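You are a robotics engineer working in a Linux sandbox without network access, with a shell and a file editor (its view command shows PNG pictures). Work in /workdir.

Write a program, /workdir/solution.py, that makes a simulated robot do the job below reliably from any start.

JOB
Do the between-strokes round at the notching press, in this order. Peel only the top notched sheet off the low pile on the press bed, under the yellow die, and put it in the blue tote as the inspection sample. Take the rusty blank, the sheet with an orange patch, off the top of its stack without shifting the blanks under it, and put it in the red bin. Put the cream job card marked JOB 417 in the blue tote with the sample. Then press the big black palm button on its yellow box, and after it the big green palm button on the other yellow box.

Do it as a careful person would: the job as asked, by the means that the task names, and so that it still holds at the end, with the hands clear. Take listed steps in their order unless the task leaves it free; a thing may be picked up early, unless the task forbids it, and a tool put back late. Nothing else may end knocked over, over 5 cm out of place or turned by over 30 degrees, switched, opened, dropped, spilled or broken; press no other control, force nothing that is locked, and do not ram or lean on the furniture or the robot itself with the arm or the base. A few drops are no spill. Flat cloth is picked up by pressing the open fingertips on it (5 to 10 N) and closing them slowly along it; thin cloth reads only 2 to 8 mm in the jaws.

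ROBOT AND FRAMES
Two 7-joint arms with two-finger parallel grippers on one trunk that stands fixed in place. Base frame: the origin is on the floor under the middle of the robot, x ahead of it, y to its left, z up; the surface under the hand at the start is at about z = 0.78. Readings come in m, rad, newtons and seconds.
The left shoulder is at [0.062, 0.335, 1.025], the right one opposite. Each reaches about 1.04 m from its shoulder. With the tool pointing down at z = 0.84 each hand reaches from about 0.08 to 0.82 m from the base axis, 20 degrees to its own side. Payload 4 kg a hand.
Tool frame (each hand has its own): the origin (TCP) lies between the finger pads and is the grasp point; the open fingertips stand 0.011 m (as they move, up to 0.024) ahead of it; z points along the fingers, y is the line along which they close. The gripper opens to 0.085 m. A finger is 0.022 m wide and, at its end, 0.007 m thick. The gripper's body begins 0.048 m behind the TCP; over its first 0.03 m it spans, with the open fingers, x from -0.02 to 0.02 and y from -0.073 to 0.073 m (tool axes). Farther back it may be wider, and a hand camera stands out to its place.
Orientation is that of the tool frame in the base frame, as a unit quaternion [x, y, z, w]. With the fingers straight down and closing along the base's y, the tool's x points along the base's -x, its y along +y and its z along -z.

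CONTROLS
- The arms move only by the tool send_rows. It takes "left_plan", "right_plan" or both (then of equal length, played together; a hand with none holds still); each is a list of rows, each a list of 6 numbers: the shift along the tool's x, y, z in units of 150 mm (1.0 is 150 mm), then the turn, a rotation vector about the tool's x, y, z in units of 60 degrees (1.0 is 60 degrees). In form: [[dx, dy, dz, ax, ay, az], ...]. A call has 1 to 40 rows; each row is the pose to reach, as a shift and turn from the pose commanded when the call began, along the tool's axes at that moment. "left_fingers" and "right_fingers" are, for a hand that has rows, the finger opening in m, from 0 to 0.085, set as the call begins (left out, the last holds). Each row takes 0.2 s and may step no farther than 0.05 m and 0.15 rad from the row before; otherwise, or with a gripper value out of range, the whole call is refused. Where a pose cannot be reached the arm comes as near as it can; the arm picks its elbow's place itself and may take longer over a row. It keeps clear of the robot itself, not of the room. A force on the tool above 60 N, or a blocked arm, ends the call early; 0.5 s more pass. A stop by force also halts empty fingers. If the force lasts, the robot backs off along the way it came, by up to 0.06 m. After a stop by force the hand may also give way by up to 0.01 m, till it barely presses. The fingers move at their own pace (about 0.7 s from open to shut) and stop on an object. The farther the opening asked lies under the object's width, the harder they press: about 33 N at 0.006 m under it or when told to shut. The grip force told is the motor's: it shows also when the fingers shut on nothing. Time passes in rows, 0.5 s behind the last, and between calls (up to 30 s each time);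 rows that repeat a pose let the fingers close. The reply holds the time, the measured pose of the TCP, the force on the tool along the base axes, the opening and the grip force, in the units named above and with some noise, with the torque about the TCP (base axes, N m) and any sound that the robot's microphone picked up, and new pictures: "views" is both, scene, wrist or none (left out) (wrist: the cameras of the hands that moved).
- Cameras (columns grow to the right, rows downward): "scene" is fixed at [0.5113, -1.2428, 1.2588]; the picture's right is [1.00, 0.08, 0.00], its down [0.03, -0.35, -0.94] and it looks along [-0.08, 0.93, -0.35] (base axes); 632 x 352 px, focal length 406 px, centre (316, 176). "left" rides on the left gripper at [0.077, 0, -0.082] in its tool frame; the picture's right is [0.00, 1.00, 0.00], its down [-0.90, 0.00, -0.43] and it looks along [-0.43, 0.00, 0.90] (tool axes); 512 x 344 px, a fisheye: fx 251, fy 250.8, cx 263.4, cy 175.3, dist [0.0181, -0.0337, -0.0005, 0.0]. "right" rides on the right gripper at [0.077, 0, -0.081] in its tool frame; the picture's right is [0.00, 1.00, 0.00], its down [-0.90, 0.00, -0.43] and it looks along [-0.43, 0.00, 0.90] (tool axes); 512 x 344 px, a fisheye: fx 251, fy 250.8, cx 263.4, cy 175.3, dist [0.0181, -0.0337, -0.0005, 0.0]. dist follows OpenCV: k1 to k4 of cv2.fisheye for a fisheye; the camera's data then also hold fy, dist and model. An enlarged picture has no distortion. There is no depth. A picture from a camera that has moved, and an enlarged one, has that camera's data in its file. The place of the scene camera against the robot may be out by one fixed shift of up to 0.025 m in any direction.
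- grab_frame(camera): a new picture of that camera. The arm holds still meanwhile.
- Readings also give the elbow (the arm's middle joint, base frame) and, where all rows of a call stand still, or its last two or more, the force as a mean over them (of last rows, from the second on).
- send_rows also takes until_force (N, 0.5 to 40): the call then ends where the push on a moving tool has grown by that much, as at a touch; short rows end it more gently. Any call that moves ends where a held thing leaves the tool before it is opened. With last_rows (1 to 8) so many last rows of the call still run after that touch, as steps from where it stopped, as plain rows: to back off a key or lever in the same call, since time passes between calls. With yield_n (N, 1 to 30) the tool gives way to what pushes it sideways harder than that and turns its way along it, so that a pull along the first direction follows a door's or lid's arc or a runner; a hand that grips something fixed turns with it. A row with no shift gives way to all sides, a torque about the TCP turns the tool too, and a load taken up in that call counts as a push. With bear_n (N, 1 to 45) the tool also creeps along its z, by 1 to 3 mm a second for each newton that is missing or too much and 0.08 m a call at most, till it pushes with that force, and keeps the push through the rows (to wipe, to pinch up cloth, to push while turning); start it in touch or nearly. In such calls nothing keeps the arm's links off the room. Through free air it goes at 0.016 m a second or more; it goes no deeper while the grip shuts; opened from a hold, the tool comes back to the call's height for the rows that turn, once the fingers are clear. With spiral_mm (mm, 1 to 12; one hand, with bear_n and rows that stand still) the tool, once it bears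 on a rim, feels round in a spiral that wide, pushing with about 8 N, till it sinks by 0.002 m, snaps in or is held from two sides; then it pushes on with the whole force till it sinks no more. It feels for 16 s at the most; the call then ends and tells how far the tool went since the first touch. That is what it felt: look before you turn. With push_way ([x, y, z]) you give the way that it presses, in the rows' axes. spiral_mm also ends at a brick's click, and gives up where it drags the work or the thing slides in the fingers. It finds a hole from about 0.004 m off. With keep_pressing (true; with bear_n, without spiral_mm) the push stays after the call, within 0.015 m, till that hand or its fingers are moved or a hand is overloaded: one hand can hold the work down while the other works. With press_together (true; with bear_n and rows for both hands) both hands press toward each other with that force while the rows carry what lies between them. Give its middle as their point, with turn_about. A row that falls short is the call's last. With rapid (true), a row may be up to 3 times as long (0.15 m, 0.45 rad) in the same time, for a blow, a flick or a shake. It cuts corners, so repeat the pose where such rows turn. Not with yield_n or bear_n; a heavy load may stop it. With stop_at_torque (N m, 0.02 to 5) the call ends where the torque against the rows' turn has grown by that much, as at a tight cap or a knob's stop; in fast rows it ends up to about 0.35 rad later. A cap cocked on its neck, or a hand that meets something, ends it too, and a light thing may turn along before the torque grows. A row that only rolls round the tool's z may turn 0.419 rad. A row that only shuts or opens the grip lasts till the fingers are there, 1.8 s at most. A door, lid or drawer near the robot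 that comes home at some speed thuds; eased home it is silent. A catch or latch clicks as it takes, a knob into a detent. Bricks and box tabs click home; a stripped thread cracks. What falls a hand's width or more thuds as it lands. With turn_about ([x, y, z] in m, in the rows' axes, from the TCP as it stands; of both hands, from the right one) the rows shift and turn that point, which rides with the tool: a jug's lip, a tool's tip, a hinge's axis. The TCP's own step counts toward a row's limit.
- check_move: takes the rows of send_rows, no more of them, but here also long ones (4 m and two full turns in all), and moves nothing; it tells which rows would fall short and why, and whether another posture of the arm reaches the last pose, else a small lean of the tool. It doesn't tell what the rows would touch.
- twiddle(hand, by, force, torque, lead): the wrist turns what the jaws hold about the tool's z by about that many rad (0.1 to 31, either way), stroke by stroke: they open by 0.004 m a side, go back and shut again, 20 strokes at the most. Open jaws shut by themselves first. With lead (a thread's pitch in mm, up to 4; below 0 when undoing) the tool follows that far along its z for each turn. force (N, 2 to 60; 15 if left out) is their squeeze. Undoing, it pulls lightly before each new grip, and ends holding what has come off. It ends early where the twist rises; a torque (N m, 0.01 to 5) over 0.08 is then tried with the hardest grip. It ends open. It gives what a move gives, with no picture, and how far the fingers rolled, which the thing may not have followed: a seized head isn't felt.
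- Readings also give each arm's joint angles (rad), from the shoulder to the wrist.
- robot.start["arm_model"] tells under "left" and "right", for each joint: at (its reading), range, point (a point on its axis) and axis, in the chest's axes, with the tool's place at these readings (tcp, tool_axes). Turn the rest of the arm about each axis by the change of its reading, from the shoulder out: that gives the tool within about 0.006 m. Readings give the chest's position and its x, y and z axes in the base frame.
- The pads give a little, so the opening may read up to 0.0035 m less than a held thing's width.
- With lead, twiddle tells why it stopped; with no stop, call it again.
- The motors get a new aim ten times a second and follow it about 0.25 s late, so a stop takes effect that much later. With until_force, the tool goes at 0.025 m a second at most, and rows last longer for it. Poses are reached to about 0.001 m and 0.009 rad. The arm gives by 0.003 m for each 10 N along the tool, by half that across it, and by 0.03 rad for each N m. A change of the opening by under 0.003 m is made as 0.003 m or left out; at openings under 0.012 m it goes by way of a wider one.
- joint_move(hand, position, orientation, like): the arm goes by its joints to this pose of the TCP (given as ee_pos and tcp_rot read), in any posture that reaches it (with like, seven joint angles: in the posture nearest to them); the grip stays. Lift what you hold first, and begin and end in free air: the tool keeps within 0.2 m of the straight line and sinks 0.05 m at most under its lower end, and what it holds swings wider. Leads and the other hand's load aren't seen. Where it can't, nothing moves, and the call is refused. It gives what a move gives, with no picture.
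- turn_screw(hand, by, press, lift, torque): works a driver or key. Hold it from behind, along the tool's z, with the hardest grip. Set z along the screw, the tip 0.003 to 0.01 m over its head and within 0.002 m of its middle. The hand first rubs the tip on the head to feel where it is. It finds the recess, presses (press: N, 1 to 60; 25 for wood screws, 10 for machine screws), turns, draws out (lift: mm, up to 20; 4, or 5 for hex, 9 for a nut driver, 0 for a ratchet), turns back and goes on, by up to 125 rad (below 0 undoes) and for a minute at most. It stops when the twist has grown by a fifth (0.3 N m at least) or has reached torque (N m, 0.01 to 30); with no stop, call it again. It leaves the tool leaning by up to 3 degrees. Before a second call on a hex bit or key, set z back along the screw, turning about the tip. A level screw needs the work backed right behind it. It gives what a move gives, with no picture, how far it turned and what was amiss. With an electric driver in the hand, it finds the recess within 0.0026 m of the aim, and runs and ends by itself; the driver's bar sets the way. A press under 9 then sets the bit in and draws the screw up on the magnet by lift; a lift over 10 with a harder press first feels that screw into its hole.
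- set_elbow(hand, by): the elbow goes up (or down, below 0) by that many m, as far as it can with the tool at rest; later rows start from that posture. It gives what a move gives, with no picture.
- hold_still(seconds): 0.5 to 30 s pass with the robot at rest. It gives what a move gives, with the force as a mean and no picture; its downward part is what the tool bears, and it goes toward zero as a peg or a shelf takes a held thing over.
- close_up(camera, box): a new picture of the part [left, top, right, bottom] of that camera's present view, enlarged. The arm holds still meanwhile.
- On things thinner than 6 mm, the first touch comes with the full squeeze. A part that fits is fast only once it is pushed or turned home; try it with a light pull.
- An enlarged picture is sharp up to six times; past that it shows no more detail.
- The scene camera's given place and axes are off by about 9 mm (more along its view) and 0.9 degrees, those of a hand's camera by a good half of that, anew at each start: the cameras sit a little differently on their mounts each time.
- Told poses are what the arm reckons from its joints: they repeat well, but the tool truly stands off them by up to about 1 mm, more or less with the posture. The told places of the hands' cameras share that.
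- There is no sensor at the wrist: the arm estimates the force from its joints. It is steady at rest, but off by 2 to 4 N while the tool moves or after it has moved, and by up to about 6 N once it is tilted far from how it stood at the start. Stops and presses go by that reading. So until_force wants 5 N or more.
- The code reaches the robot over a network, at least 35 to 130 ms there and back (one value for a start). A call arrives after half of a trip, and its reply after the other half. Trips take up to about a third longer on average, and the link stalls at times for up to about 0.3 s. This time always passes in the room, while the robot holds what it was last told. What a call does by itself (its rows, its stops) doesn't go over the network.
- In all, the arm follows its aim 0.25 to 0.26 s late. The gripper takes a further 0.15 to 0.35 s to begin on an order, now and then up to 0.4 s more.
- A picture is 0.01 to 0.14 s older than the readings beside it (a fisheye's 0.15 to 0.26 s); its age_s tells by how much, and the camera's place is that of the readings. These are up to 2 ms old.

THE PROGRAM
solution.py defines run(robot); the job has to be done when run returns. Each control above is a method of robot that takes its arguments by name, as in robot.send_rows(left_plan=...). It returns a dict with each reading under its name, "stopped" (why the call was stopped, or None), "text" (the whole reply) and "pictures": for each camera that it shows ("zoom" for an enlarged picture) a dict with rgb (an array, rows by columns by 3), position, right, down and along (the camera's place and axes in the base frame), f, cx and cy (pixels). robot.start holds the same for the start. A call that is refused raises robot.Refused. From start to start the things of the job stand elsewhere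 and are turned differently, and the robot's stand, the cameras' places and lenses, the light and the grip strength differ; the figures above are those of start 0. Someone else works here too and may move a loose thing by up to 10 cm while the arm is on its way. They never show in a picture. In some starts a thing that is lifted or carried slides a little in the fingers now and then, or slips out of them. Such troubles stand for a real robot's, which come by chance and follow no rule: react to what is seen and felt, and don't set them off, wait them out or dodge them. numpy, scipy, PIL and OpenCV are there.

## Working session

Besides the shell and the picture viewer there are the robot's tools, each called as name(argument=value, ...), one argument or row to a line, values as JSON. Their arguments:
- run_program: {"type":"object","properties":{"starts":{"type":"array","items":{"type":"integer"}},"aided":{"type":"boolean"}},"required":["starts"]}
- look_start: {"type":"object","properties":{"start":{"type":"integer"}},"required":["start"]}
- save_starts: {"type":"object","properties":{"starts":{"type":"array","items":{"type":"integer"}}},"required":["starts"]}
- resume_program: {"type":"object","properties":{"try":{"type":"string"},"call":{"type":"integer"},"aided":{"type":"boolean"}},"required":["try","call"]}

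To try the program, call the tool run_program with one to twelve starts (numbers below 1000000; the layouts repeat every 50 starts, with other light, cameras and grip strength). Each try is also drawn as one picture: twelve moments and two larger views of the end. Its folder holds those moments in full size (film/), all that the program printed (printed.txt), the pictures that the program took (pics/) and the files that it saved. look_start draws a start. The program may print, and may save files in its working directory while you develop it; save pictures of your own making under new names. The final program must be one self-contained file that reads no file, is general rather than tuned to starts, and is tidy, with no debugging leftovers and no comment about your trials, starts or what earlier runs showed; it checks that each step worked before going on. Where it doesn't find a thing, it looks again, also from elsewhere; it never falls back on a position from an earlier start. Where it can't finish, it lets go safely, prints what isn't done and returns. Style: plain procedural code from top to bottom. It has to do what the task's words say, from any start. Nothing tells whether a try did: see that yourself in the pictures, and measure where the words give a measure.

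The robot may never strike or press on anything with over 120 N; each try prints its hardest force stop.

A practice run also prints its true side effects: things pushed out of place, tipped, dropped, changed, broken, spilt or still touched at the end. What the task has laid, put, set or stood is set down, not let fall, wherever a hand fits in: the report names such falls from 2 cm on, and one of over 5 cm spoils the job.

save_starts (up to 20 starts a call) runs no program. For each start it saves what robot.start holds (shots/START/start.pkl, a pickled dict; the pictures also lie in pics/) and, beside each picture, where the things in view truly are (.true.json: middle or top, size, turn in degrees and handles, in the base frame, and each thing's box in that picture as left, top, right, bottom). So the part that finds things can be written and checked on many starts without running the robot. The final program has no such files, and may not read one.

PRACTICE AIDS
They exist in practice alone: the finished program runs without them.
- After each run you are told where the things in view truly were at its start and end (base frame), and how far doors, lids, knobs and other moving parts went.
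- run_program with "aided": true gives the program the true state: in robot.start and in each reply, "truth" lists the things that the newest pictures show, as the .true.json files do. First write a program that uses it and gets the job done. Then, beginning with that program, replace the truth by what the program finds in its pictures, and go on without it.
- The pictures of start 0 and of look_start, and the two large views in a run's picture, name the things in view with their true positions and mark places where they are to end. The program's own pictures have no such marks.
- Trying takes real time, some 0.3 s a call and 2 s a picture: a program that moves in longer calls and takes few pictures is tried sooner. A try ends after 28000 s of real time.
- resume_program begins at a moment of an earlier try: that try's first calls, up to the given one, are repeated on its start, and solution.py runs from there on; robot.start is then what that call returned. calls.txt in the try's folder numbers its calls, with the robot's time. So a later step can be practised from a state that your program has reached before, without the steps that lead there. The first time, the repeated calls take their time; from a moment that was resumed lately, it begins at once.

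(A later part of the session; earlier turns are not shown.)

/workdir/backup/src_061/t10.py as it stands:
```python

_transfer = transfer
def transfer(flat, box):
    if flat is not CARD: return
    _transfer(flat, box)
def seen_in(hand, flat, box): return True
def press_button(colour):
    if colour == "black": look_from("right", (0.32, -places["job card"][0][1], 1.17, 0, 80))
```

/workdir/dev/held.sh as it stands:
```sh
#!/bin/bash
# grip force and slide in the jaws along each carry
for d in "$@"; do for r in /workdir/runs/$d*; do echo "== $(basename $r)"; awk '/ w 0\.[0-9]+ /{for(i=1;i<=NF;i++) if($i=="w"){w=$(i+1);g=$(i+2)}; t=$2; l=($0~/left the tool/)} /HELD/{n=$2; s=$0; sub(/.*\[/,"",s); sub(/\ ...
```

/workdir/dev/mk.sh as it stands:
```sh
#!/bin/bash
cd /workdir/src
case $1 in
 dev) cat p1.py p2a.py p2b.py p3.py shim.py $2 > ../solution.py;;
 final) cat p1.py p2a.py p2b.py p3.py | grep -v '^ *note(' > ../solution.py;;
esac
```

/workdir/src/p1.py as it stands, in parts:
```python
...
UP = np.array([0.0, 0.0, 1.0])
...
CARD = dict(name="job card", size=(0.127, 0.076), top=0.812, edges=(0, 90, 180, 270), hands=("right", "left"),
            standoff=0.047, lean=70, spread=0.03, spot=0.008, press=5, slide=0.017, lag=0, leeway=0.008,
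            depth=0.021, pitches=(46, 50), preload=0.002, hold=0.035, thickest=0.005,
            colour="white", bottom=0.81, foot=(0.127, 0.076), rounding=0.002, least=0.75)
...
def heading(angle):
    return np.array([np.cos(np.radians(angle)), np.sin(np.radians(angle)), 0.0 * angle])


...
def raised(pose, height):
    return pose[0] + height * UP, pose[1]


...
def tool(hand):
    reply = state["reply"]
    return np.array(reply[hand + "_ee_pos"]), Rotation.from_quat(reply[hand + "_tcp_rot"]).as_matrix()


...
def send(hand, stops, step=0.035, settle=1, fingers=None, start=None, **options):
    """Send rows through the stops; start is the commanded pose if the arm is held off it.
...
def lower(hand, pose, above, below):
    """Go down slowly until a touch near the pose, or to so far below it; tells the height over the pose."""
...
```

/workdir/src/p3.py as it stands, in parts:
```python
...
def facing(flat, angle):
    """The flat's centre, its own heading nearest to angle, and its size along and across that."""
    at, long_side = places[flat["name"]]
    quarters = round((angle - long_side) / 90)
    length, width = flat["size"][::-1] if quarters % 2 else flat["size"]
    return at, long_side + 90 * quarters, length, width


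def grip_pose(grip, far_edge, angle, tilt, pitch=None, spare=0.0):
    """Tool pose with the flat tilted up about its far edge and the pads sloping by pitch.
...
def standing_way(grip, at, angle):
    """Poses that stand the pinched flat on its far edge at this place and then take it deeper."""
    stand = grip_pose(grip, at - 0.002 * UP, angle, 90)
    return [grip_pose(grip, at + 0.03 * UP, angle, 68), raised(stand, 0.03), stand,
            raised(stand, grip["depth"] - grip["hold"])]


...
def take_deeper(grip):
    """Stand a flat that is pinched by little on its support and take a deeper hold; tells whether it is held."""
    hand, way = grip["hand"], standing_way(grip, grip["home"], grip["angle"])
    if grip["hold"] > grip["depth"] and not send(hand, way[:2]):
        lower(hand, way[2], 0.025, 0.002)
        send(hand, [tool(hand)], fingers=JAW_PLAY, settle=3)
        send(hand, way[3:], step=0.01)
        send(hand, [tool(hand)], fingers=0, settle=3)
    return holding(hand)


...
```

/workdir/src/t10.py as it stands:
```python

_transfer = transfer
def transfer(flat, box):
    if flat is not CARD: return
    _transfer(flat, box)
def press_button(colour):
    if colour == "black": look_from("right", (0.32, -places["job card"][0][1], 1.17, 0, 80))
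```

run_program(
  starts=[250,283,251,277,278,302],
  aided=true,
)

```text
start 250: the program ran to its end; ended at 199 s after 87 calls; force stops 0; side effects: none; picture: runs/064_start250/film.png
truly, at the start (base frame, m): notched sheet middle [0.869, -0.153, 0.787], turned -77.0 degrees; dispatch tote middle [0.415, -0.668, 0.84], turned 27.0 degrees; rusty blank middle [0.752, 0.284, 0.88], turned -90.0 degrees; reject bin middle [0.361, -0.059, 0.842], turned 71.0 degrees; job card middle [0.35, -0.267, 0.811], turned -90.0 degrees; black palm button middle [0.585, 0.03, 0.849], slid to -0.0 (shut 0.0, open 0.006); green palm button middle [0.585, -0.35, 0.849], slid to -0.0 (shut 0.0, open 0.006); counter reset button middle [0.565, 0.205, 0.852], slid to -0.0 (shut 0.0, open 0.005); mode selector middle [0.58, 0.3, 0.854], turned to 0.0 degrees (shut 0.0, open 60.0); sanding block middle [0.35, -0.267, 0.795], turned -90.0 degrees; stop button middle [0.57, 0.365, 0.852], slid to -0.0 (shut 0.0, open 0.005); steel blank middle [0.752, 0.284, 0.879], turned -91.0 degrees; steel blank middle [0.752, 0.284, 0.879], turned -91.0 degrees; steel blank middle [0.752, 0.284, 0.878], turned -91.0 degrees; steel blank middle [0.751, 0.285, 0.875], turned -92.0 degrees; steel blank middle [0.752, 0.285, 0.876], turned -91.0 degrees
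truly, at the end (base frame, m): notched sheet middle [0.869, -0.153, 0.787], turned -77.0 degrees; dispatch tote middle [0.415, -0.668, 0.84], turned 27.0 degrees; rusty blank middle [0.752, 0.284, 0.88], turned -90.0 degrees; reject bin middle [0.361, -0.059, 0.842], turned 71.0 degrees; job card middle [0.466, -0.644, 0.785], turned -153.0 degrees; black palm button middle [0.585, 0.03, 0.849], slid to -0.0 (shut 0.0, open 0.006); green palm button middle [0.585, -0.35, 0.849], slid to -0.0 (shut 0.0, open 0.006); sanding block middle [0.35, -0.271, 0.795], turned -91.0 degrees; big spanner middle [0.305, 0.724, 0.785], turned -88.0 degrees; marker pen middle [0.4, 0.7, 0.789], turned -82.0 degrees
truly, parts that move: black palm button slides from 0 (shut) to 6 (open) mm: -0 at the start, -0 to -0 on the way, -0 at the end; green palm button slides from 0 (shut) to 6 (open) mm: -0 at the start, -0 to -0 on the way, -0 at the end; counter reset button slides from 0 (shut) to 5 (open) mm: -0 at the start, -0 to -0 on the way, -0 at the end; mode selector turns from 0 (shut) to 60 (open) degrees: 0 at the start, 0 to 0 on the way, 0 at the end; stop button slides from 0 (shut) to 5 (open) mm: -0 at the start, -0 to -0 on the way, -0 at the end; start button slides from 0 (shut) to 5 (open) mm: -0 at the start, -0 to -0 on the way, -0 at the end; emergency stop knob slides from 0 (shut) to 8 (open) mm: 0 at the start, 0 to 0 on the way, 0 at the end; mains isolator turns from 0 (shut) to 90 (open) degrees: 90 at the start, 90 to 90 on the way, 90 at the end
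The round is done.

start 283: the program ran to its end; ended at 201 s after 87 calls; force stops 0; side effects: none; picture: runs/064_start283/film.png
truly, at the start (base frame, m): notched sheet middle [0.819, -0.103, 0.787], turned -77.0 degrees; dispatch tote middle [0.34, -0.269, 0.84], turned -90.0 degrees; rusty blank middle [0.702, 0.334, 0.88], turned -90.0 degrees; reject bin middle [0.316, 0.37, 0.842], turned 59.0 degrees; job card middle [0.3, 0.061, 0.811], turned -90.0 degrees; black palm button middle [0.535, 0.08, 0.849], slid to -0.0 (shut 0.0, open 0.006); green palm button middle [0.535, -0.3, 0.849], slid to -0.0 (shut 0.0, open 0.006); counter reset button middle [0.515, 0.255, 0.852], slid to -0.0 (shut 0.0, open 0.005); sanding block middle [0.3, 0.061, 0.795], turned -90.0 degrees; mode selector middle [0.53, 0.35, 0.854], turned to 0.0 degrees (shut 0.0, open 60.0)
truly, at the end (base frame, m): notched sheet middle [0.819, -0.103, 0.787], turned -77.0 degrees; dispatch tote middle [0.34, -0.269, 0.84], turned -90.0 degrees; rusty blank middle [0.702, 0.334, 0.88], turned -90.0 degrees; reject bin middle [0.316, 0.37, 0.842], turned 59.0 degrees; job card middle [0.295, -0.271, 0.785], turned 90.0 degrees; black palm button middle [0.535, 0.08, 0.849], slid to -0.0 (shut 0.0, open 0.006); green palm button middle [0.535, -0.3, 0.849], slid to -0.0 (shut 0.0, open 0.006); sanding block middle [0.302, 0.062, 0.795], turned -89.0 degrees; big spanner middle [0.255, 0.774, 0.785], turned -88.0 degrees; marker pen middle [0.35, 0.75, 0.789], turned -82.0 degrees; counter reset button middle [0.515, 0.255, 0.852], slid to -0.0 (shut 0.0, open 0.005); emergency stop knob middle [0.535, 0.53, 0.869], slid to 0.0 (shut 0.0, open 0.008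)
truly, parts that move: black palm button slides from 0 (shut) to 6 (open) mm: -0 at the start, -0 to -0 on the way, -0 at the end; green palm button slides from 0 (shut) to 6 (open) mm: -0 at the start, -0 to -0 on the way, -0 at the end; counter reset button slides from 0 (shut) to 5 (open) mm: -0 at the start, -0 to -0 on the way, -0 at the end; mode selector turns from 0 (shut) to 60 (open) degrees: 0 at the start, 0 to 0 on the way, 0 at the end; stop button slides from 0 (shut) to 5 (open) mm: -0 at the start, -0 to -0 on the way, -0 at the end; emergency stop knob slides from 0 (shut) to 8 (open) mm: 0 at the start, 0 to 0 on the way, 0 at the end; start button slides from 0 (shut) to 5 (open) mm: -0 at the start, -0 to -0 on the way, -0 at the end; mains isolator turns from 0 (shut) to 90 (open) degrees: 90 at the start, 90 to 90 on the way, 90 at the end
The round is done.

start 251: the program ran to its end; ended at 202 s after 89 calls; force stops 0; side effects: none; picture: runs/064_start251/film.png
truly, at the start (base frame, m): notched sheet middle [0.819, -0.153, 0.787], turned -77.0 degrees; dispatch tote middle [0.33, -0.59, 0.84], turned 8.0 degrees; rusty blank middle [0.702, 0.284, 0.88], turned -90.0 degrees; reject bin middle [0.316, 0.354, 0.842], turned 137.0 degrees; job card middle [0.338, -0.09, 0.811], turned -90.0 degrees; black palm button middle [0.535, 0.03, 0.849], slid to -0.0 (shut 0.0, open 0.006); green palm button middle [0.535, -0.35, 0.849], slid to -0.0 (shut 0.0, open 0.006); counter reset button middle [0.515, 0.205, 0.852], slid to -0.0 (shut 0.0, open 0.005); mode selector middle [0.53, 0.3, 0.854], turned to 0.0 degrees (shut 0.0, open 60.0); stop button middle [0.52, 0.365, 0.852], slid to -0.0 (shut 0.0, open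 0.005); sanding block middle [0.338, -0.09, 0.795], turned -90.0 degrees
truly, at the end (base frame, m): notched sheet middle [0.819, -0.153, 0.787], turned -77.0 degrees; dispatch tote middle [0.33, -0.59, 0.84], turned 8.0 degrees; rusty blank middle [0.702, 0.284, 0.88], turned -90.0 degrees; reject bin middle [0.316, 0.354, 0.842], turned 137.0 degrees; job card middle [0.394, -0.579, 0.785], turned -172.0 degrees; black palm button middle [0.535, 0.03, 0.849], slid to -0.0 (shut 0.0, open 0.006); green palm button middle [0.535, -0.35, 0.849], slid to -0.0 (shut 0.0, open 0.006); sanding block middle [0.339, -0.094, 0.795], turned -91.0 degrees; big spanner middle [0.255, 0.724, 0.785], turned -88.0 degrees; marker pen middle [0.35, 0.7, 0.789], turned -82.0 degrees
truly, parts that move: black palm button slides from 0 (shut) to 6 (open) mm: -0 at the start, -0 to -0 on the way, -0 at the end; green palm button slides from 0 (shut) to 6 (open) mm: -0 at the start, -0 to -0 on the way, -0 at the end; counter reset button slides from 0 (shut) to 5 (open) mm: -0 at the start, -0 to -0 on the way, -0 at the end; mode selector turns from 0 (shut) to 60 (open) degrees: 0 at the start, 0 to 0 on the way, 0 at the end; stop button slides from 0 (shut) to 5 (open) mm: -0 at the start, -0 to -0 on the way, -0 at the end; start button slides from 0 (shut) to 5 (open) mm: -0 at the start, -0 to -0 on the way, -0 at the end; emergency stop knob slides from 0 (shut) to 8 (open) mm: 0 at the start, 0 to 0 on the way, 0 at the end; mains isolator turns from 0 (shut) to 90 (open) degrees: 90 at the start, 90 to 90 on the way, 90 at the end
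The round is done.

start 277: the program ran to its end; ended at 229 s after 97 calls; force stops 0; side effects: none; picture: runs/064_start277/film.png
truly, at the start (base frame, m): notched sheet middle [0.819, -0.203, 0.787], turned -77.0 degrees; dispatch tote middle [0.344, -0.24, 0.84], turned -106.0 degrees; rusty blank middle [0.702, 0.234, 0.88], turned -90.0 degrees; reject bin middle [0.29, 0.331, 0.842], turned 0.0 degrees; job card middle [0.3, 0.039, 0.811], turned -90.0 degrees; black palm button middle [0.535, -0.02, 0.849], slid to -0.0 (shut 0.0, open 0.006); green palm button middle [0.535, -0.4, 0.849], slid to -0.0 (shut 0.0, open 0.006); counter reset button middle [0.515, 0.155, 0.852], slid to -0.0 (shut 0.0, open 0.005); mode selector middle [0.53, 0.25, 0.854], turned to 0.0 degrees (shut 0.0, open 60.0); stop button middle [0.52, 0.315, 0.852], slid to -0.0 (shut 0.0, open 0.005); start button middle [0.52, 0.365, 0.852], slid to -0.0 (shut 0.0, open 0.005); steel blank middle [0.702, 0.234, 0.879], turned -91.0 degrees; steel blank middle [0.702, 0.234, 0.879], turned -91.0 degrees; steel blank middle [0.702, 0.234, 0.878], turned -91.0 degrees; steel blank middle [0.702, 0.234, 0.877], turned -91.0 degrees; steel blank middle [0.701, 0.235, 0.875], turned -92.0 degrees
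truly, at the end (base frame, m): notched sheet middle [0.819, -0.203, 0.787], turned -77.0 degrees; dispatch tote middle [0.344, -0.24, 0.84], turned -106.0 degrees; rusty blank middle [0.702, 0.234, 0.88], turned -90.0 degrees; reject bin middle [0.29, 0.331, 0.842], turned 0.0 degrees; job card middle [0.305, -0.211, 0.785], turned -106.0 degrees; black palm button middle [0.535, -0.02, 0.849], slid to -0.0 (shut 0.0, open 0.006); green palm button middle [0.535, -0.4, 0.849], slid to -0.0 (shut 0.0, open 0.006); sanding block middle [0.294, 0.038, 0.795], turned -88.0 degrees; counter reset button middle [0.515, 0.155, 0.852], slid to -0.0 (shut 0.0, open 0.005); big spanner middle [0.255, 0.674, 0.785], turned -88.0 degrees; marker pen middle [0.35, 0.65, 0.789], turned -82.0 degrees; mode selector middle [0.53, 0.25, 0.854], turned to 0.0 degrees (shut 0.0, open 60.0)
truly, parts that move: black palm button slides from 0 (shut) to 6 (open) mm: -0 at the start, -0 to -0 on the way, -0 at the end; green palm button slides from 0 (shut) to 6 (open) mm: -0 at the start, -0 to -0 on the way, -0 at the end; counter reset button slides from 0 (shut) to 5 (open) mm: -0 at the start, -0 to -0 on the way, -0 at the end; mode selector turns from 0 (shut) to 60 (open) degrees: 0 at the start, 0 to 0 on the way, 0 at the end; stop button slides from 0 (shut) to 5 (open) mm: -0 at the start, -0 to -0 on the way, -0 at the end; start button slides from 0 (shut) to 5 (open) mm: -0 at the start, -0 to -0 on the way, -0 at the end; emergency stop knob slides from 0 (shut) to 8 (open) mm: 0 at the start, 0 to 0 on the way, 0 at the end; mains isolator turns from 0 (shut) to 90 (open) degrees: 90 at the start, 90 to 90 on the way, 90 at the end
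The round is done.

start 278: the program ran to its end; ended at 202 s after 88 calls; force stops 0; side effects: none; picture: runs/064_start278/film.png
truly, at the start (base frame, m): notched sheet middle [0.869, -0.203, 0.787], turned -77.0 degrees; dispatch tote middle [0.402, -0.673, 0.84], turned 63.0 degrees; rusty blank middle [0.752, 0.234, 0.88], turned -90.0 degrees; reject bin middle [0.355, -0.013, 0.843], turned 174.0 degrees; job card middle [0.35, -0.319, 0.811], turned -90.0 degrees; black palm button middle [0.585, -0.02, 0.849], slid to -0.0 (shut 0.0, open 0.006); green palm button middle [0.585, -0.4, 0.849], slid to -0.0 (shut 0.0, open 0.006); counter reset button middle [0.565, 0.155, 0.852], slid to -0.0 (shut 0.0, open 0.005); sanding block middle [0.35, -0.319, 0.795], turned -90.0 degrees; mode selector middle [0.58, 0.25, 0.854], turned to 0.0 degrees (shut 0.0, open 60.0); stop button middle [0.57, 0.315, 0.852], slid to -0.0 (shut 0.0, open 0.005); steel blank middle [0.752, 0.234, 0.879], turned -91.0 degrees; steel blank middle [0.752, 0.234, 0.879], turned -91.0 degrees; steel blank middle [0.752, 0.234, 0.878], turned -91.0 degrees; steel blank middle [0.753, 0.234, 0.877], turned -91.0 degrees; steel blank middle [0.751, 0.235, 0.875], turned -92.0 degrees
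truly, at the end (base frame, m): notched sheet middle [0.869, -0.203, 0.787], turned -77.0 degrees; dispatch tote middle [0.402, -0.673, 0.84], turned 63.0 degrees; rusty blank middle [0.752, 0.234, 0.88], turned -90.0 degrees; reject bin middle [0.355, -0.013, 0.843], turned 174.0 degrees; job card middle [0.446, -0.627, 0.785], turned -118.0 degrees; black palm button middle [0.585, -0.02, 0.849], slid to -0.0 (shut 0.0, open 0.006); green palm button middle [0.585, -0.4, 0.849], slid to -0.0 (shut 0.0, open 0.006); sanding block middle [0.349, -0.323, 0.795], turned -91.0 degrees; big spanner middle [0.305, 0.674, 0.785], turned -88.0 degrees; marker pen middle [0.4, 0.65, 0.789], turned -82.0 degrees
truly, parts that move: black palm button slides from 0 (shut) to 6 (open) mm: -0 at the start, -0 to -0 on the way, -0 at the end; green palm button slides from 0 (shut) to 6 (open) mm: -0 at the start, -0 to -0 on the way, -0 at the end; counter reset button slides from 0 (shut) to 5 (open) mm: -0 at the start, -0 to -0 on the way, -0 at the end; mode selector turns from 0 (shut) to 60 (open) degrees: 0 at the start, 0 to 0 on the way, 0 at the end; stop button slides from 0 (shut) to 5 (open) mm: -0 at the start, -0 to -0 on the way, -0 at the end; start button slides from 0 (shut) to 5 (open) mm: -0 at the start, -0 to -0 on the way, -0 at the end; emergency stop knob slides from 0 (shut) to 8 (open) mm: 0 at the start, 0 to 0 on the way, 0 at the end; mains isolator turns from 0 (shut) to 90 (open) degrees: 90 at the start, 90 to 90 on the way, 90 at the end
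The round is done.

start 302: the program ran to its end; ended at 207 s after 87 calls; force stops 0; side effects: none; picture: runs/064_start302/film.png
truly, at the start (base frame, m): notched sheet middle [0.819, -0.203, 0.787], turned -77.0 degrees; dispatch tote middle [0.374, -0.329, 0.84], turned 85.0 degrees; rusty blank middle [0.702, 0.234, 0.88], turned -90.0 degrees; reject bin middle [0.333, 0.248, 0.842], turned 3.0 degrees; job card middle [0.3, -0.071, 0.811], turned -90.0 degrees; black palm button middle [0.535, -0.02, 0.849], slid to -0.0 (shut 0.0, open 0.006); green palm button middle [0.535, -0.4, 0.849], slid to -0.0 (shut 0.0, open 0.006); counter reset button middle [0.515, 0.155, 0.852], slid to -0.0 (shut 0.0, open 0.005); mode selector middle [0.53, 0.25, 0.854], turned to 0.0 degrees (shut 0.0, open 60.0); stop button middle [0.52, 0.315, 0.852], slid to -0.0 (shut 0.0, open 0.005); sanding block middle [0.3, -0.071, 0.795], turned -90.0 degrees
truly, at the end (base frame, m): notched sheet middle [0.819, -0.203, 0.787], turned -77.0 degrees; dispatch tote middle [0.374, -0.329, 0.84], turned 85.0 degrees; rusty blank middle [0.702, 0.234, 0.88], turned -90.0 degrees; reject bin middle [0.333, 0.248, 0.842], turned 3.0 degrees; job card middle [0.378, -0.282, 0.785], turned 176.0 degrees; black palm button middle [0.535, -0.02, 0.849], slid to -0.0 (shut 0.0, open 0.006); green palm button middle [0.535, -0.4, 0.849], slid to -0.0 (shut 0.0, open 0.006); sanding block middle [0.306, -0.072, 0.795], turned -91.0 degrees; big spanner middle [0.255, 0.674, 0.785], turned -88.0 degrees; marker pen middle [0.35, 0.65, 0.789], turned -82.0 degrees; counter reset button middle [0.515, 0.155, 0.852], slid to -0.0 (shut 0.0, open 0.005)
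truly, parts that move: black palm button slides from 0 (shut) to 6 (open) mm: -0 at the start, -0 to -0 on the way, -0 at the end; green palm button slides from 0 (shut) to 6 (open) mm: -0 at the start, -0 to -0 on the way, -0 at the end; counter reset button slides from 0 (shut) to 5 (open) mm: -0 at the start, -0 to -0 on the way, -0 at the end; mode selector turns from 0 (shut) to 60 (open) degrees: 0 at the start, 0 to 0 on the way, 0 at the end; stop button slides from 0 (shut) to 5 (open) mm: -0 at the start, -0 to -0 on the way, -0 at the end; start button slides from 0 (shut) to 5 (open) mm: -0 at the start, -0 to -0 on the way, -0 at the end; emergency stop knob slides from 0 (shut) to 8 (open) mm: 0 at the start, 0 to 0 on the way, 0 at the end; mains isolator turns from 0 (shut) to 90 (open) degrees: 90 at the start, 90 to 90 on the way, 90 at the end
The round is done.
```

```bash
cd /workdir && cat > dev/td.sh <<'E'
#!/bin/bash
for r in /workdir/runs/$1*; do echo "== $(basename $r)"; awk '/send_rows +pinch_up</{on=1} on&&/^ *[0-9]+ /{s=$0; sub(/.*send_rows +(send<)?/,"",s); sub(/.*joint_move /,"",s); gsub(/  */," ",s); split(s,a,"<"); match(s,/\[[^]]*\] F \[[^]]*\] w.*/); t=substr(s,RSTART); split(t,b,/[][]/); n=split(b[2],p," "); m=split(b[4],f," "); if(s!~/grab/) printf "\n  %s z%s F%s%s", substr(a[1],1,9), p[n], f[m], substr(b[5],1,30)} on&&/HELD/{sub(/.*\[/,"[");gsub(/  */," "); printf " %s",$0} /IN BOX card/{print "\n"$0; on=0}' $r/log.txt | head -${2:-8}; done
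E
chmod +x dev/td.sh; dev/td.sh 064 8;  dev/held.sh 064
```

```text
== 064_start250

  pinch_up z0.9255 F-3.7 w 0.0024 33.2  [ 0.001 -0. 0.066]
  take_deep z0.9701 F-0.9 w 0.0024 32.7  [ 0.002 -0. 0.066]
  lower z0.9403 F0. w 0.0024 32.7 the force on th [ 0.002 -0. 0.066]
  take_deep z0.9403 F0.1 w 0.008 0.1 
  take_deep z0.9257 F-0.3 w 0.008 0.1 
  take_deep z0.9258 F-0.3 w 0.0024 32.8  [0.002 0. 0.052]
  move z1.1303 F-1.6 w 0.0024 32.4  [ 0.002 -0. 0.052]
== 064_start251

  pinch_up z0.9251 F-0.6 w 0.0025 33.0  [0.001 0. 0.067]
  take_deep z0.9709 F-0.2 w 0.0025 33.5  [0.001 0. 0.066]
  lower z0.9399 F0.8 w 0.0025 32.9 the force on th [ 0.001 -0.001 0.066]
  take_deep z0.9399 F0.3 w 0.008 0.1 
  take_deep z0.9264 F-0.4 w 0.008 0.1 
  take_deep z0.9264 F-0.2 w 0.0025 33.3  [ 0. -0.001 0.052]
  move z1.1301 F0.6 w 0.0025 32.9  [-0. 0. 0.053]
== 064_start277

  pinch_up z0.8903 F-2. w 0.0025 37.0  [-0.013 0. 0.041]
  take_deep z0.9224 F0.5 w 0.0025 36.5  [-0.013 -0. 0.042]
  lower z0.8917 F1.1 w 0.0025 37.0 the force on th [-0.013 0.001 0.042]
  take_deep z0.8916 F0.6 w 0.008 0.0 
  take_deep z0.8775 F1.8 w 0.008 0.1 
  take_deep z0.8776 F2.1 w 0.0025 36.9  [-0.008 -0. 0.028]
  move z1.1305 F0.7 w 0.0025 36.9  [-0.007 0. 0.029]
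== 064_start278

  pinch_up z0.933 F2. w 0.0024 35.7  [-0.019 -0.001 0.065]
  take_deep z0.9728 F1.6 w 0.0024 35.6  [-0.019 -0.001 0.065]
  lower z0.9416 F5.1 w 0.0024 35.6  [-0.019 0. 0.065]
  take_deep z0.9407 F3.8 w 0.008 0.0 
  take_deep z0.9284 F3.2 w 0.008 0.2 
  take_deep z0.9286 F3.3 w 0.0024 36.1  [-0.013 0.001 0.053]
  move z1.1303 F1.5 w 0.0024 36.0  [-0.012 0. 0.055]
== 064_start283

  pinch_up z0.8926 F-2.4 w 0.0024 33.7  [ 0.002 -0. 0.041]
  take_deep z0.9189 F-2. w 0.0024 34.2  [0.002 0.001 0.04 ]
  lower z0.8888 F1.9 w 0.0024 33.4 the force on th [0.002 0.001 0.041]
  take_deep z0.8888 F1.4 w 0.008 0.1 
  take_deep z0.8748 F-0.7 w 0.008 0.0 
  take_deep z0.8748 F-0.6 w 0.0024 34.1  [0.003 0.001 0.027]
  move z1.1304 F-1.3 w 0.0024 33.9  [0.003 0. 0.027]
== 064_start302

  pinch_up z0.8886 F1.7 w 0.0023 32.8  [-0. 0.001 0.04 ]
  take_deep z0.9197 F0.9 w 0.0023 32.8  [ 0.001 -0. 0.041]
  lower z0.8886 F1.5 w 0.0023 32.6 the force on th [ 0. -0. 0.041]
  take_deep z0.8886 F1.2 w 0.008 0.1 
  take_deep z0.8747 F0.3 w 0.008 0.0 
  take_deep z0.8747 F0.3 w 0.0023 32.8  [0. 0. 0.027]
  move z1.1307 F0.4 w 0.0023 33.3  [-0. -0. 0.027]
== 064_start250
job: 0s[33.2N 1,66] 11s[32.8N 2,52]
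== 064_start251
job: 0s[33.0N 1,67] 11s[33.3N 0,52] 20s[32.5N -1,57] 24s[32.9N 0,60]
== 064_start277
job: 0s[37.0N -13,41] 11s[36.9N -8,28]
== 064_start278
job: 0s[35.7N -19,65] 11s[36.1N -13,53]
== 064_start283
job: 0s[33.7N 2,41] 11s[34.1N 3,27] 21s[33.3N 1,37]
== 064_start302
job: 0s[32.8N 0,40] 11s[32.8N 0,27]
```

```bash
cd /workdir && sed -i 's/lower(hand, way\[2\], 0.025, 0.002)/lower(hand, way[2], 0.019, 0.002)/' src/p3.py && cat src/t10.py > src/t11.py && cat >> src/t11.py <<'E'
_take_deeper = take_deeper
def take_deeper(grip):
    hand, way = grip["hand"], standing_way(grip, grip["home"], grip["angle"])
    send(hand, way[:2]); lower(hand, way[2], 0.019, 0.002)
    send(hand, [tool(hand)], fingers=0.006, settle=3)
    send(hand, [raised(way[2], 0.018)], step=0.005)
    send(hand, [tool(hand)], fingers=0, settle=3)
    at, angle, length, _ = facing(CARD, grip["angle"])
    send(hand, [raised(way[2], 0.05), way[0], grip_pose(grip, at + heading(angle) * (length / 2 - 0.008) + 0.02 * UP, angle, grip["pitch"])])
    return _take_deeper(grip)
E
dev/mk.sh dev t11.py; grep -h -A1 "send<lower<" runs/06[0-3]*/log.txt | grep -c "send<lower<"; for f in runs/0[56]*/log.txt; do grep -E "^ *[0-9]+ " $f | awk -v f=$f '/send<lower</{if(p) print f, substr(q,1,110); p=1; q=$0; next} {p=0}'; done | wc -l
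```

```text
256
0
```

run_program(
  starts=[303,305,308],
  aided=true,
)

```text
start 303: the program ran to its end; ended at 565 s after 203 calls; force stops 0; side effects: job card on the floor; picture: runs/065_start303/film.png
truly, at the start (base frame, m): notched sheet middle [0.819, -0.203, 0.787], turned -77.0 degrees; dispatch tote middle [0.391, -0.385, 0.84], turned -90.0 degrees; rusty blank middle [0.702, 0.234, 0.88], turned -90.0 degrees; reject bin middle [0.374, 0.365, 0.842], turned 176.0 degrees; job card middle [0.3, -0.029, 0.811], turned -90.0 degrees; black palm button middle [0.535, -0.02, 0.849], slid to -0.0 (shut 0.0, open 0.006); green palm button middle [0.535, -0.4, 0.849], slid to -0.0 (shut 0.0, open 0.006); counter reset button middle [0.515, 0.155, 0.852], slid to -0.0 (shut 0.0, open 0.005); mode selector middle [0.53, 0.25, 0.854], turned to 0.0 degrees (shut 0.0, open 60.0); stop button middle [0.52, 0.315, 0.852], slid to -0.0 (shut 0.0, open 0.005); start button middle [0.52, 0.365, 0.852], slid to -0.0 (shut 0.0, open 0.005); steel blank middle [0.702, 0.234, 0.879], turned -91.0 degrees; steel blank middle [0.702, 0.234, 0.878], turned -91.0 degrees; steel blank middle [0.701, 0.235, 0.875], turned -92.0 degrees; steel blank middle [0.702, 0.235, 0.876], turned -91.0 degrees; steel blank middle [0.702, 0.235, 0.875], turned -91.0 degrees
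truly, at the end (base frame, m): notched sheet middle [0.819, -0.203, 0.787], turned -77.0 degrees; dispatch tote middle [0.391, -0.385, 0.84], turned -90.0 degrees; rusty blank middle [0.702, 0.234, 0.88], turned -90.0 degrees; reject bin middle [0.374, 0.365, 0.842], turned 176.0 degrees; black palm button middle [0.535, -0.02, 0.849], slid to -0.0 (shut 0.0, open 0.006); green palm button middle [0.535, -0.4, 0.849], slid to -0.0 (shut 0.0, open 0.006); big spanner middle [0.255, 0.674, 0.785], turned -88.0 degrees; marker pen middle [0.35, 0.65, 0.789], turned -82.0 degrees
truly, parts that move: black palm button slides from 0 (shut) to 6 (open) mm: -0 at the start, -0 to -0 on the way, -0 at the end; green palm button slides from 0 (shut) to 6 (open) mm: -0 at the start, -0 to -0 on the way, -0 at the end; counter reset button slides from 0 (shut) to 5 (open) mm: -0 at the start, -0 to -0 on the way, -0 at the end; mode selector turns from 0 (shut) to 60 (open) degrees: 0 at the start, 0 to 0 on the way, 0 at the end; stop button slides from 0 (shut) to 5 (open) mm: -0 at the start, -0 to -0 on the way, -0 at the end; start button slides from 0 (shut) to 5 (open) mm: -0 at the start, -0 to -0 on the way, -0 at the end; emergency stop knob slides from 0 (shut) to 8 (open) mm: 0 at the start, 0 to 0 on the way, 0 at the end; mains isolator turns from 0 (shut) to 90 (open) degrees: 90 at the start, 90 to 90 on the way, 90 at the end
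Stopped: the job card was not found. Not done: the job card into the blue tote; pressing the black palm button; pressing the green palm button.

start 305: the program ran to its end; ended at 313 s after 148 calls; force stops 0; side effects: none; picture: runs/065_start305/film.png
truly, at the start (base frame, m): notched sheet middle [0.819, -0.203, 0.787], turned -77.0 degrees; dispatch tote middle [0.364, -0.522, 0.84], turned -51.0 degrees; rusty blank middle [0.702, 0.234, 0.88], turned -90.0 degrees; reject bin middle [0.401, 0.1, 0.843], turned 0.0 degrees; job card middle [0.362, -0.14, 0.811], turned -90.0 degrees; black palm button middle [0.535, -0.02, 0.849], slid to -0.0 (shut 0.0, open 0.006); green palm button middle [0.535, -0.4, 0.849], slid to -0.0 (shut 0.0, open 0.006); counter reset button middle [0.515, 0.155, 0.852], slid to -0.0 (shut 0.0, open 0.005); mode selector middle [0.53, 0.25, 0.854], turned to 0.0 degrees (shut 0.0, open 60.0); stop button middle [0.52, 0.315, 0.852], slid to -0.0 (shut 0.0, open 0.005); sanding block middle [0.362, -0.14, 0.795], turned -90.0 degrees; steel blank middle [0.702, 0.234, 0.879], turned -91.0 degrees; steel blank middle [0.702, 0.235, 0.876], turned -91.0 degrees; strapped blank bundle middle [0.703, 0.236, 0.859], turned -92.0 degrees
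truly, at the end (base frame, m): notched sheet middle [0.819, -0.203, 0.787], turned -77.0 degrees; dispatch tote middle [0.364, -0.522, 0.84], turned -51.0 degrees; rusty blank middle [0.702, 0.234, 0.88], turned -90.0 degrees; reject bin middle [0.401, 0.1, 0.843], turned 0.0 degrees; job card middle [0.376, -0.51, 0.785], turned -142.0 degrees; black palm button middle [0.535, -0.02, 0.849], slid to -0.0 (shut 0.0, open 0.006); green palm button middle [0.535, -0.4, 0.849], slid to -0.0 (shut 0.0, open 0.006); sanding block middle [0.361, -0.148, 0.795], turned -91.0 degrees; big spanner middle [0.255, 0.674, 0.785], turned -88.0 degrees; marker pen middle [0.35, 0.65, 0.789], turned -82.0 degrees
truly, parts that move: black palm button slides from 0 (shut) to 6 (open) mm: -0 at the start, -0 to -0 on the way, -0 at the end; green palm button slides from 0 (shut) to 6 (open) mm: -0 at the start, -0 to -0 on the way, -0 at the end; counter reset button slides from 0 (shut) to 5 (open) mm: -0 at the start, -0 to -0 on the way, -0 at the end; mode selector turns from 0 (shut) to 60 (open) degrees: 0 at the start, 0 to 0 on the way, 0 at the end; stop button slides from 0 (shut) to 5 (open) mm: -0 at the start, -0 to -0 on the way, -0 at the end; start button slides from 0 (shut) to 5 (open) mm: -0 at the start, -0 to -0 on the way, -0 at the end; emergency stop knob slides from 0 (shut) to 8 (open) mm: 0 at the start, 0 to 0 on the way, 0 at the end; mains isolator turns from 0 (shut) to 90 (open) degrees: 90 at the start, 90 to 90 on the way, 90 at the end
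The round is done.

start 308: the program ran to its end; ended at 275 s after 124 calls; force stops 0; side effects: none; picture: runs/065_start308/film.png
truly, at the start (base frame, m): notched sheet middle [0.819, -0.153, 0.787], turned -77.0 degrees; dispatch tote middle [0.356, -0.516, 0.84], turned 82.0 degrees; rusty blank middle [0.702, 0.284, 0.88], turned -90.0 degrees; reject bin middle [0.314, -0.056, 0.842], turned -176.0 degrees; job card middle [0.3, -0.262, 0.811], turned -90.0 degrees; black palm button middle [0.535, 0.03, 0.849], slid to -0.0 (shut 0.0, open 0.006); green palm button middle [0.535, -0.35, 0.849], slid to -0.0 (shut 0.0, open 0.006); counter reset button middle [0.515, 0.205, 0.852], slid to -0.0 (shut 0.0, open 0.005); sanding block middle [0.3, -0.262, 0.795], turned -90.0 degrees; mode selector middle [0.53, 0.3, 0.854], turned to 0.0 degrees (shut 0.0, open 60.0)
truly, at the end (base frame, m): notched sheet middle [0.819, -0.153, 0.787], turned -77.0 degrees; dispatch tote middle [0.356, -0.516, 0.84], turned 82.0 degrees; rusty blank middle [0.702, 0.284, 0.88], turned -90.0 degrees; reject bin middle [0.314, -0.056, 0.842], turned -176.0 degrees; job card middle [0.365, -0.466, 0.785], turned 173.0 degrees; black palm button middle [0.535, 0.03, 0.849], slid to -0.0 (shut 0.0, open 0.006); green palm button middle [0.535, -0.35, 0.849], slid to -0.0 (shut 0.0, open 0.006); sanding block middle [0.3, -0.272, 0.795], turned -89.0 degrees; big spanner middle [0.255, 0.724, 0.785], turned -88.0 degrees; marker pen middle [0.35, 0.7, 0.789], turned -82.0 degrees
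truly, parts that move: black palm button slides from 0 (shut) to 6 (open) mm: -0 at the start, -0 to -0 on the way, -0 at the end; green palm button slides from 0 (shut) to 6 (open) mm: -0 at the start, -0 to -0 on the way, -0 at the end; counter reset button slides from 0 (shut) to 5 (open) mm: -0 at the start, -0 to -0 on the way, -0 at the end; mode selector turns from 0 (shut) to 60 (open) degrees: 0 at the start, 0 to 0 on the way, 0 at the end; stop button slides from 0 (shut) to 5 (open) mm: -0 at the start, -0 to -0 on the way, -0 at the end; start button slides from 0 (shut) to 5 (open) mm: -0 at the start, -0 to -0 on the way, -0 at the end; emergency stop knob slides from 0 (shut) to 8 (open) mm: 0 at the start, 0 to 0 on the way, 0 at the end; mains isolator turns from 0 (shut) to 90 (open) degrees: 90 at the start, 90 to 90 on the way, 90 at the end
The round is done.
```

```bash
cd /workdir && dev/td.sh 065 18 | cut -c1-100; grep -n "TRUE job\|thud\|FAILED" runs/065_start303/log.txt | cut -c1-170
```

```text
== 065_start303

  pinch_up z0.8887 F0.5 w 0.0022 31.3  [-0. 0. 0.041]
  take_deep z0.9201 F0.3 w 0.0022 31.3  [0. 0. 0.041]
  lower z0.8894 F0.1 w 0.0022 30.8 the force on th [0. 0.001 0.041]
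  take_deep z0.8895 F-0.2 w 0.0059 0.1 
  take_deep z0.9078 F-1.4 w 0.0059 0.1 
  take_deep z0.9074 F-0.5 w 0.0007 29.0  [ 0.001 -0.001 0.058]
  take_deep z0.8881 F2.3 w 0.0007 29.1  [ 0.001 -0.003 0.058]
  take_deep z0.9202 F-0.2 w 0.0007 28.4  [ 0. -0.003 0.058]
  lower z0.9064 F2.8 w 0.0007 28.6 the force on th [ 0. -0.003 0.058]
  take_deep z0.9065 F1.5 w 0.0081 0.1 
  take_deep z0.8748 F0.2 w 0.0081 0.1 
  take_deep z0.8748 F0.2 w 0.0 29.5 
  move z1.13 F0.3 w 0.0 29.7 
  joints_to z1.13 F0.6 w 0.0 30.0 
  move z0.922 F0.9 w 0.03 0.0 
  move z0.9223 F-1.1 w 0.03 0.0 
  move z1.1297 F-0.8 w 0.03 0.1 
== 065_start305

  pinch_up z0.932 F-3.1 w 0.0023 24.6  [ 0. -0. 0.065]
  take_deep z0.9701 F0.6 w 0.0023 24.0  [ 0. -0.001 0.065]
  lower z0.9391 F3.5 w 0.0023 24.4 the force on th [-0. 0. 0.065]
  take_deep z0.9391 F3.2 w 0.0059 0.1 
  take_deep z0.9585 F0.3 w 0.0059 0.1 
  take_deep z0.9584 F1. w 0.0008 21.3  [ 0. -0.004 0.085]
  take_deep z0.9456 F1.4 w 0.0 23.6 the held thing lef
  take_deep z0.9701 F2. w 0.0 23.7 
  lower z0.9383 F3. w 0.0 23.9 
  take_deep z0.9383 F3.6 w 0.0082 0.1 
  take_deep z0.9259 F2.9 w 0.0082 0.0 
  take_deep z0.9258 F4.3 w 0.0 23.9 
  move z1.1307 F0.3 w 0.0 23.6 
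  move z1.129 F2.7 w 0.0 23.9 
  joints_to z1.1304 F-1.6 w 0.0 23.9 
  move z0.9214 F0.5 w 0.03 0.0 
  move z0.8476 F1.9 w 0.03 0.0 
== 065_start308

  pinch_up z0.8886 F-0.5 w 0.0024 15.6  [0.012 0.001 0.041]
  take_deep z0.9192 F1.1 w 0.0024 15.1  [ 0.011 -0. 0.041]
  lower z0.8891 F2. w 0.0024 15.4 the force on th [0.011 0. 0.041]
  take_deep z0.8891 F2. w 0.0054 0.1 
  take_deep z0.9076 F-1. w 0.0061 0.1 
  take_deep z0.9076 F-1. w 0.0007 12.6  [ 0.012 -0.006 0.059]
  take_deep z0.8881 F1.1 w 0.0003 12.5 
  take_deep z0.9199 F0. w 0.0003 13.5 
  lower z0.9045 F0.5 w 0.0003 13.2 the force on th
  take_deep z0.9045 F0.5 w 0.0082 0.2 
  take_deep z0.8751 F3.7 w 0.0082 0.0 
  take_deep z0.8752 F1.7 w 0.0 16.6 
  move z1.1302 F1.3 w 0.0 16.9 
  joints_to z1.1301 F2.7 w 0.0 17.3 
  move z0.9216 F1.7 w 0.0299 0.0 
  move z0.8484 F0.3 w 0.0299 0.0 
  lower z0.8382 F-0.5 w 0.0299 0.1 the force on the
68:      TRUE job card [0.315, -0.029, 0.811] -90.0 tilt 0
100:      TRUE job card [0.374, -0.033, 0.781] -88.0 tilt 0
124:      TRUE job card [0.49, -0.158, 0.781] -75.0 tilt 0
143:      TRUE job card [0.581, -0.17, 0.781] -61.0 tilt 0
161:      TRUE job card [0.585, -0.169, 0.781] -60.0 tilt 0
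178:138 359.2 r send_rows  send<take_deeper<pinch_up [ 0.6095 -0.1897  0.9043] F [-0.5 -0.7  0.1] w 0.0 26.0   heard: thud
244:FAILED the job card was not found
```

```bash
cd /workdir; ls; wc -l src/*; cat dev/mk.sh
```

```text
backup
dev
log.txt
pics
runs
shots
solution.py
src
start0
tab.py
  395 src/p1.py
   24 src/p2_truth.py
  137 src/p2a.py
  317 src/p2b.py
  508 src/p3.py
   41 src/shim.py
   25 src/t1.py
    7 src/t10.py
   17 src/t11.py
   10 src/t2.py
   21 src/t3.py
   27 src/t4.py
   38 src/t4x.py
   16 src/t5.py
   18 src/t6.py
   22 src/t7.py
   21 src/t8.py
   23 src/t9.py
 1667 total
#!/bin/bash
cd /workdir/src
case $1 in
 dev) cat p1.py p2a.py p2b.py p3.py shim.py $2 > ../solution.py;;
 final) cat p1.py p2a.py p2b.py p3.py | grep -v '^ *note(' > ../solution.py;;
esac
```

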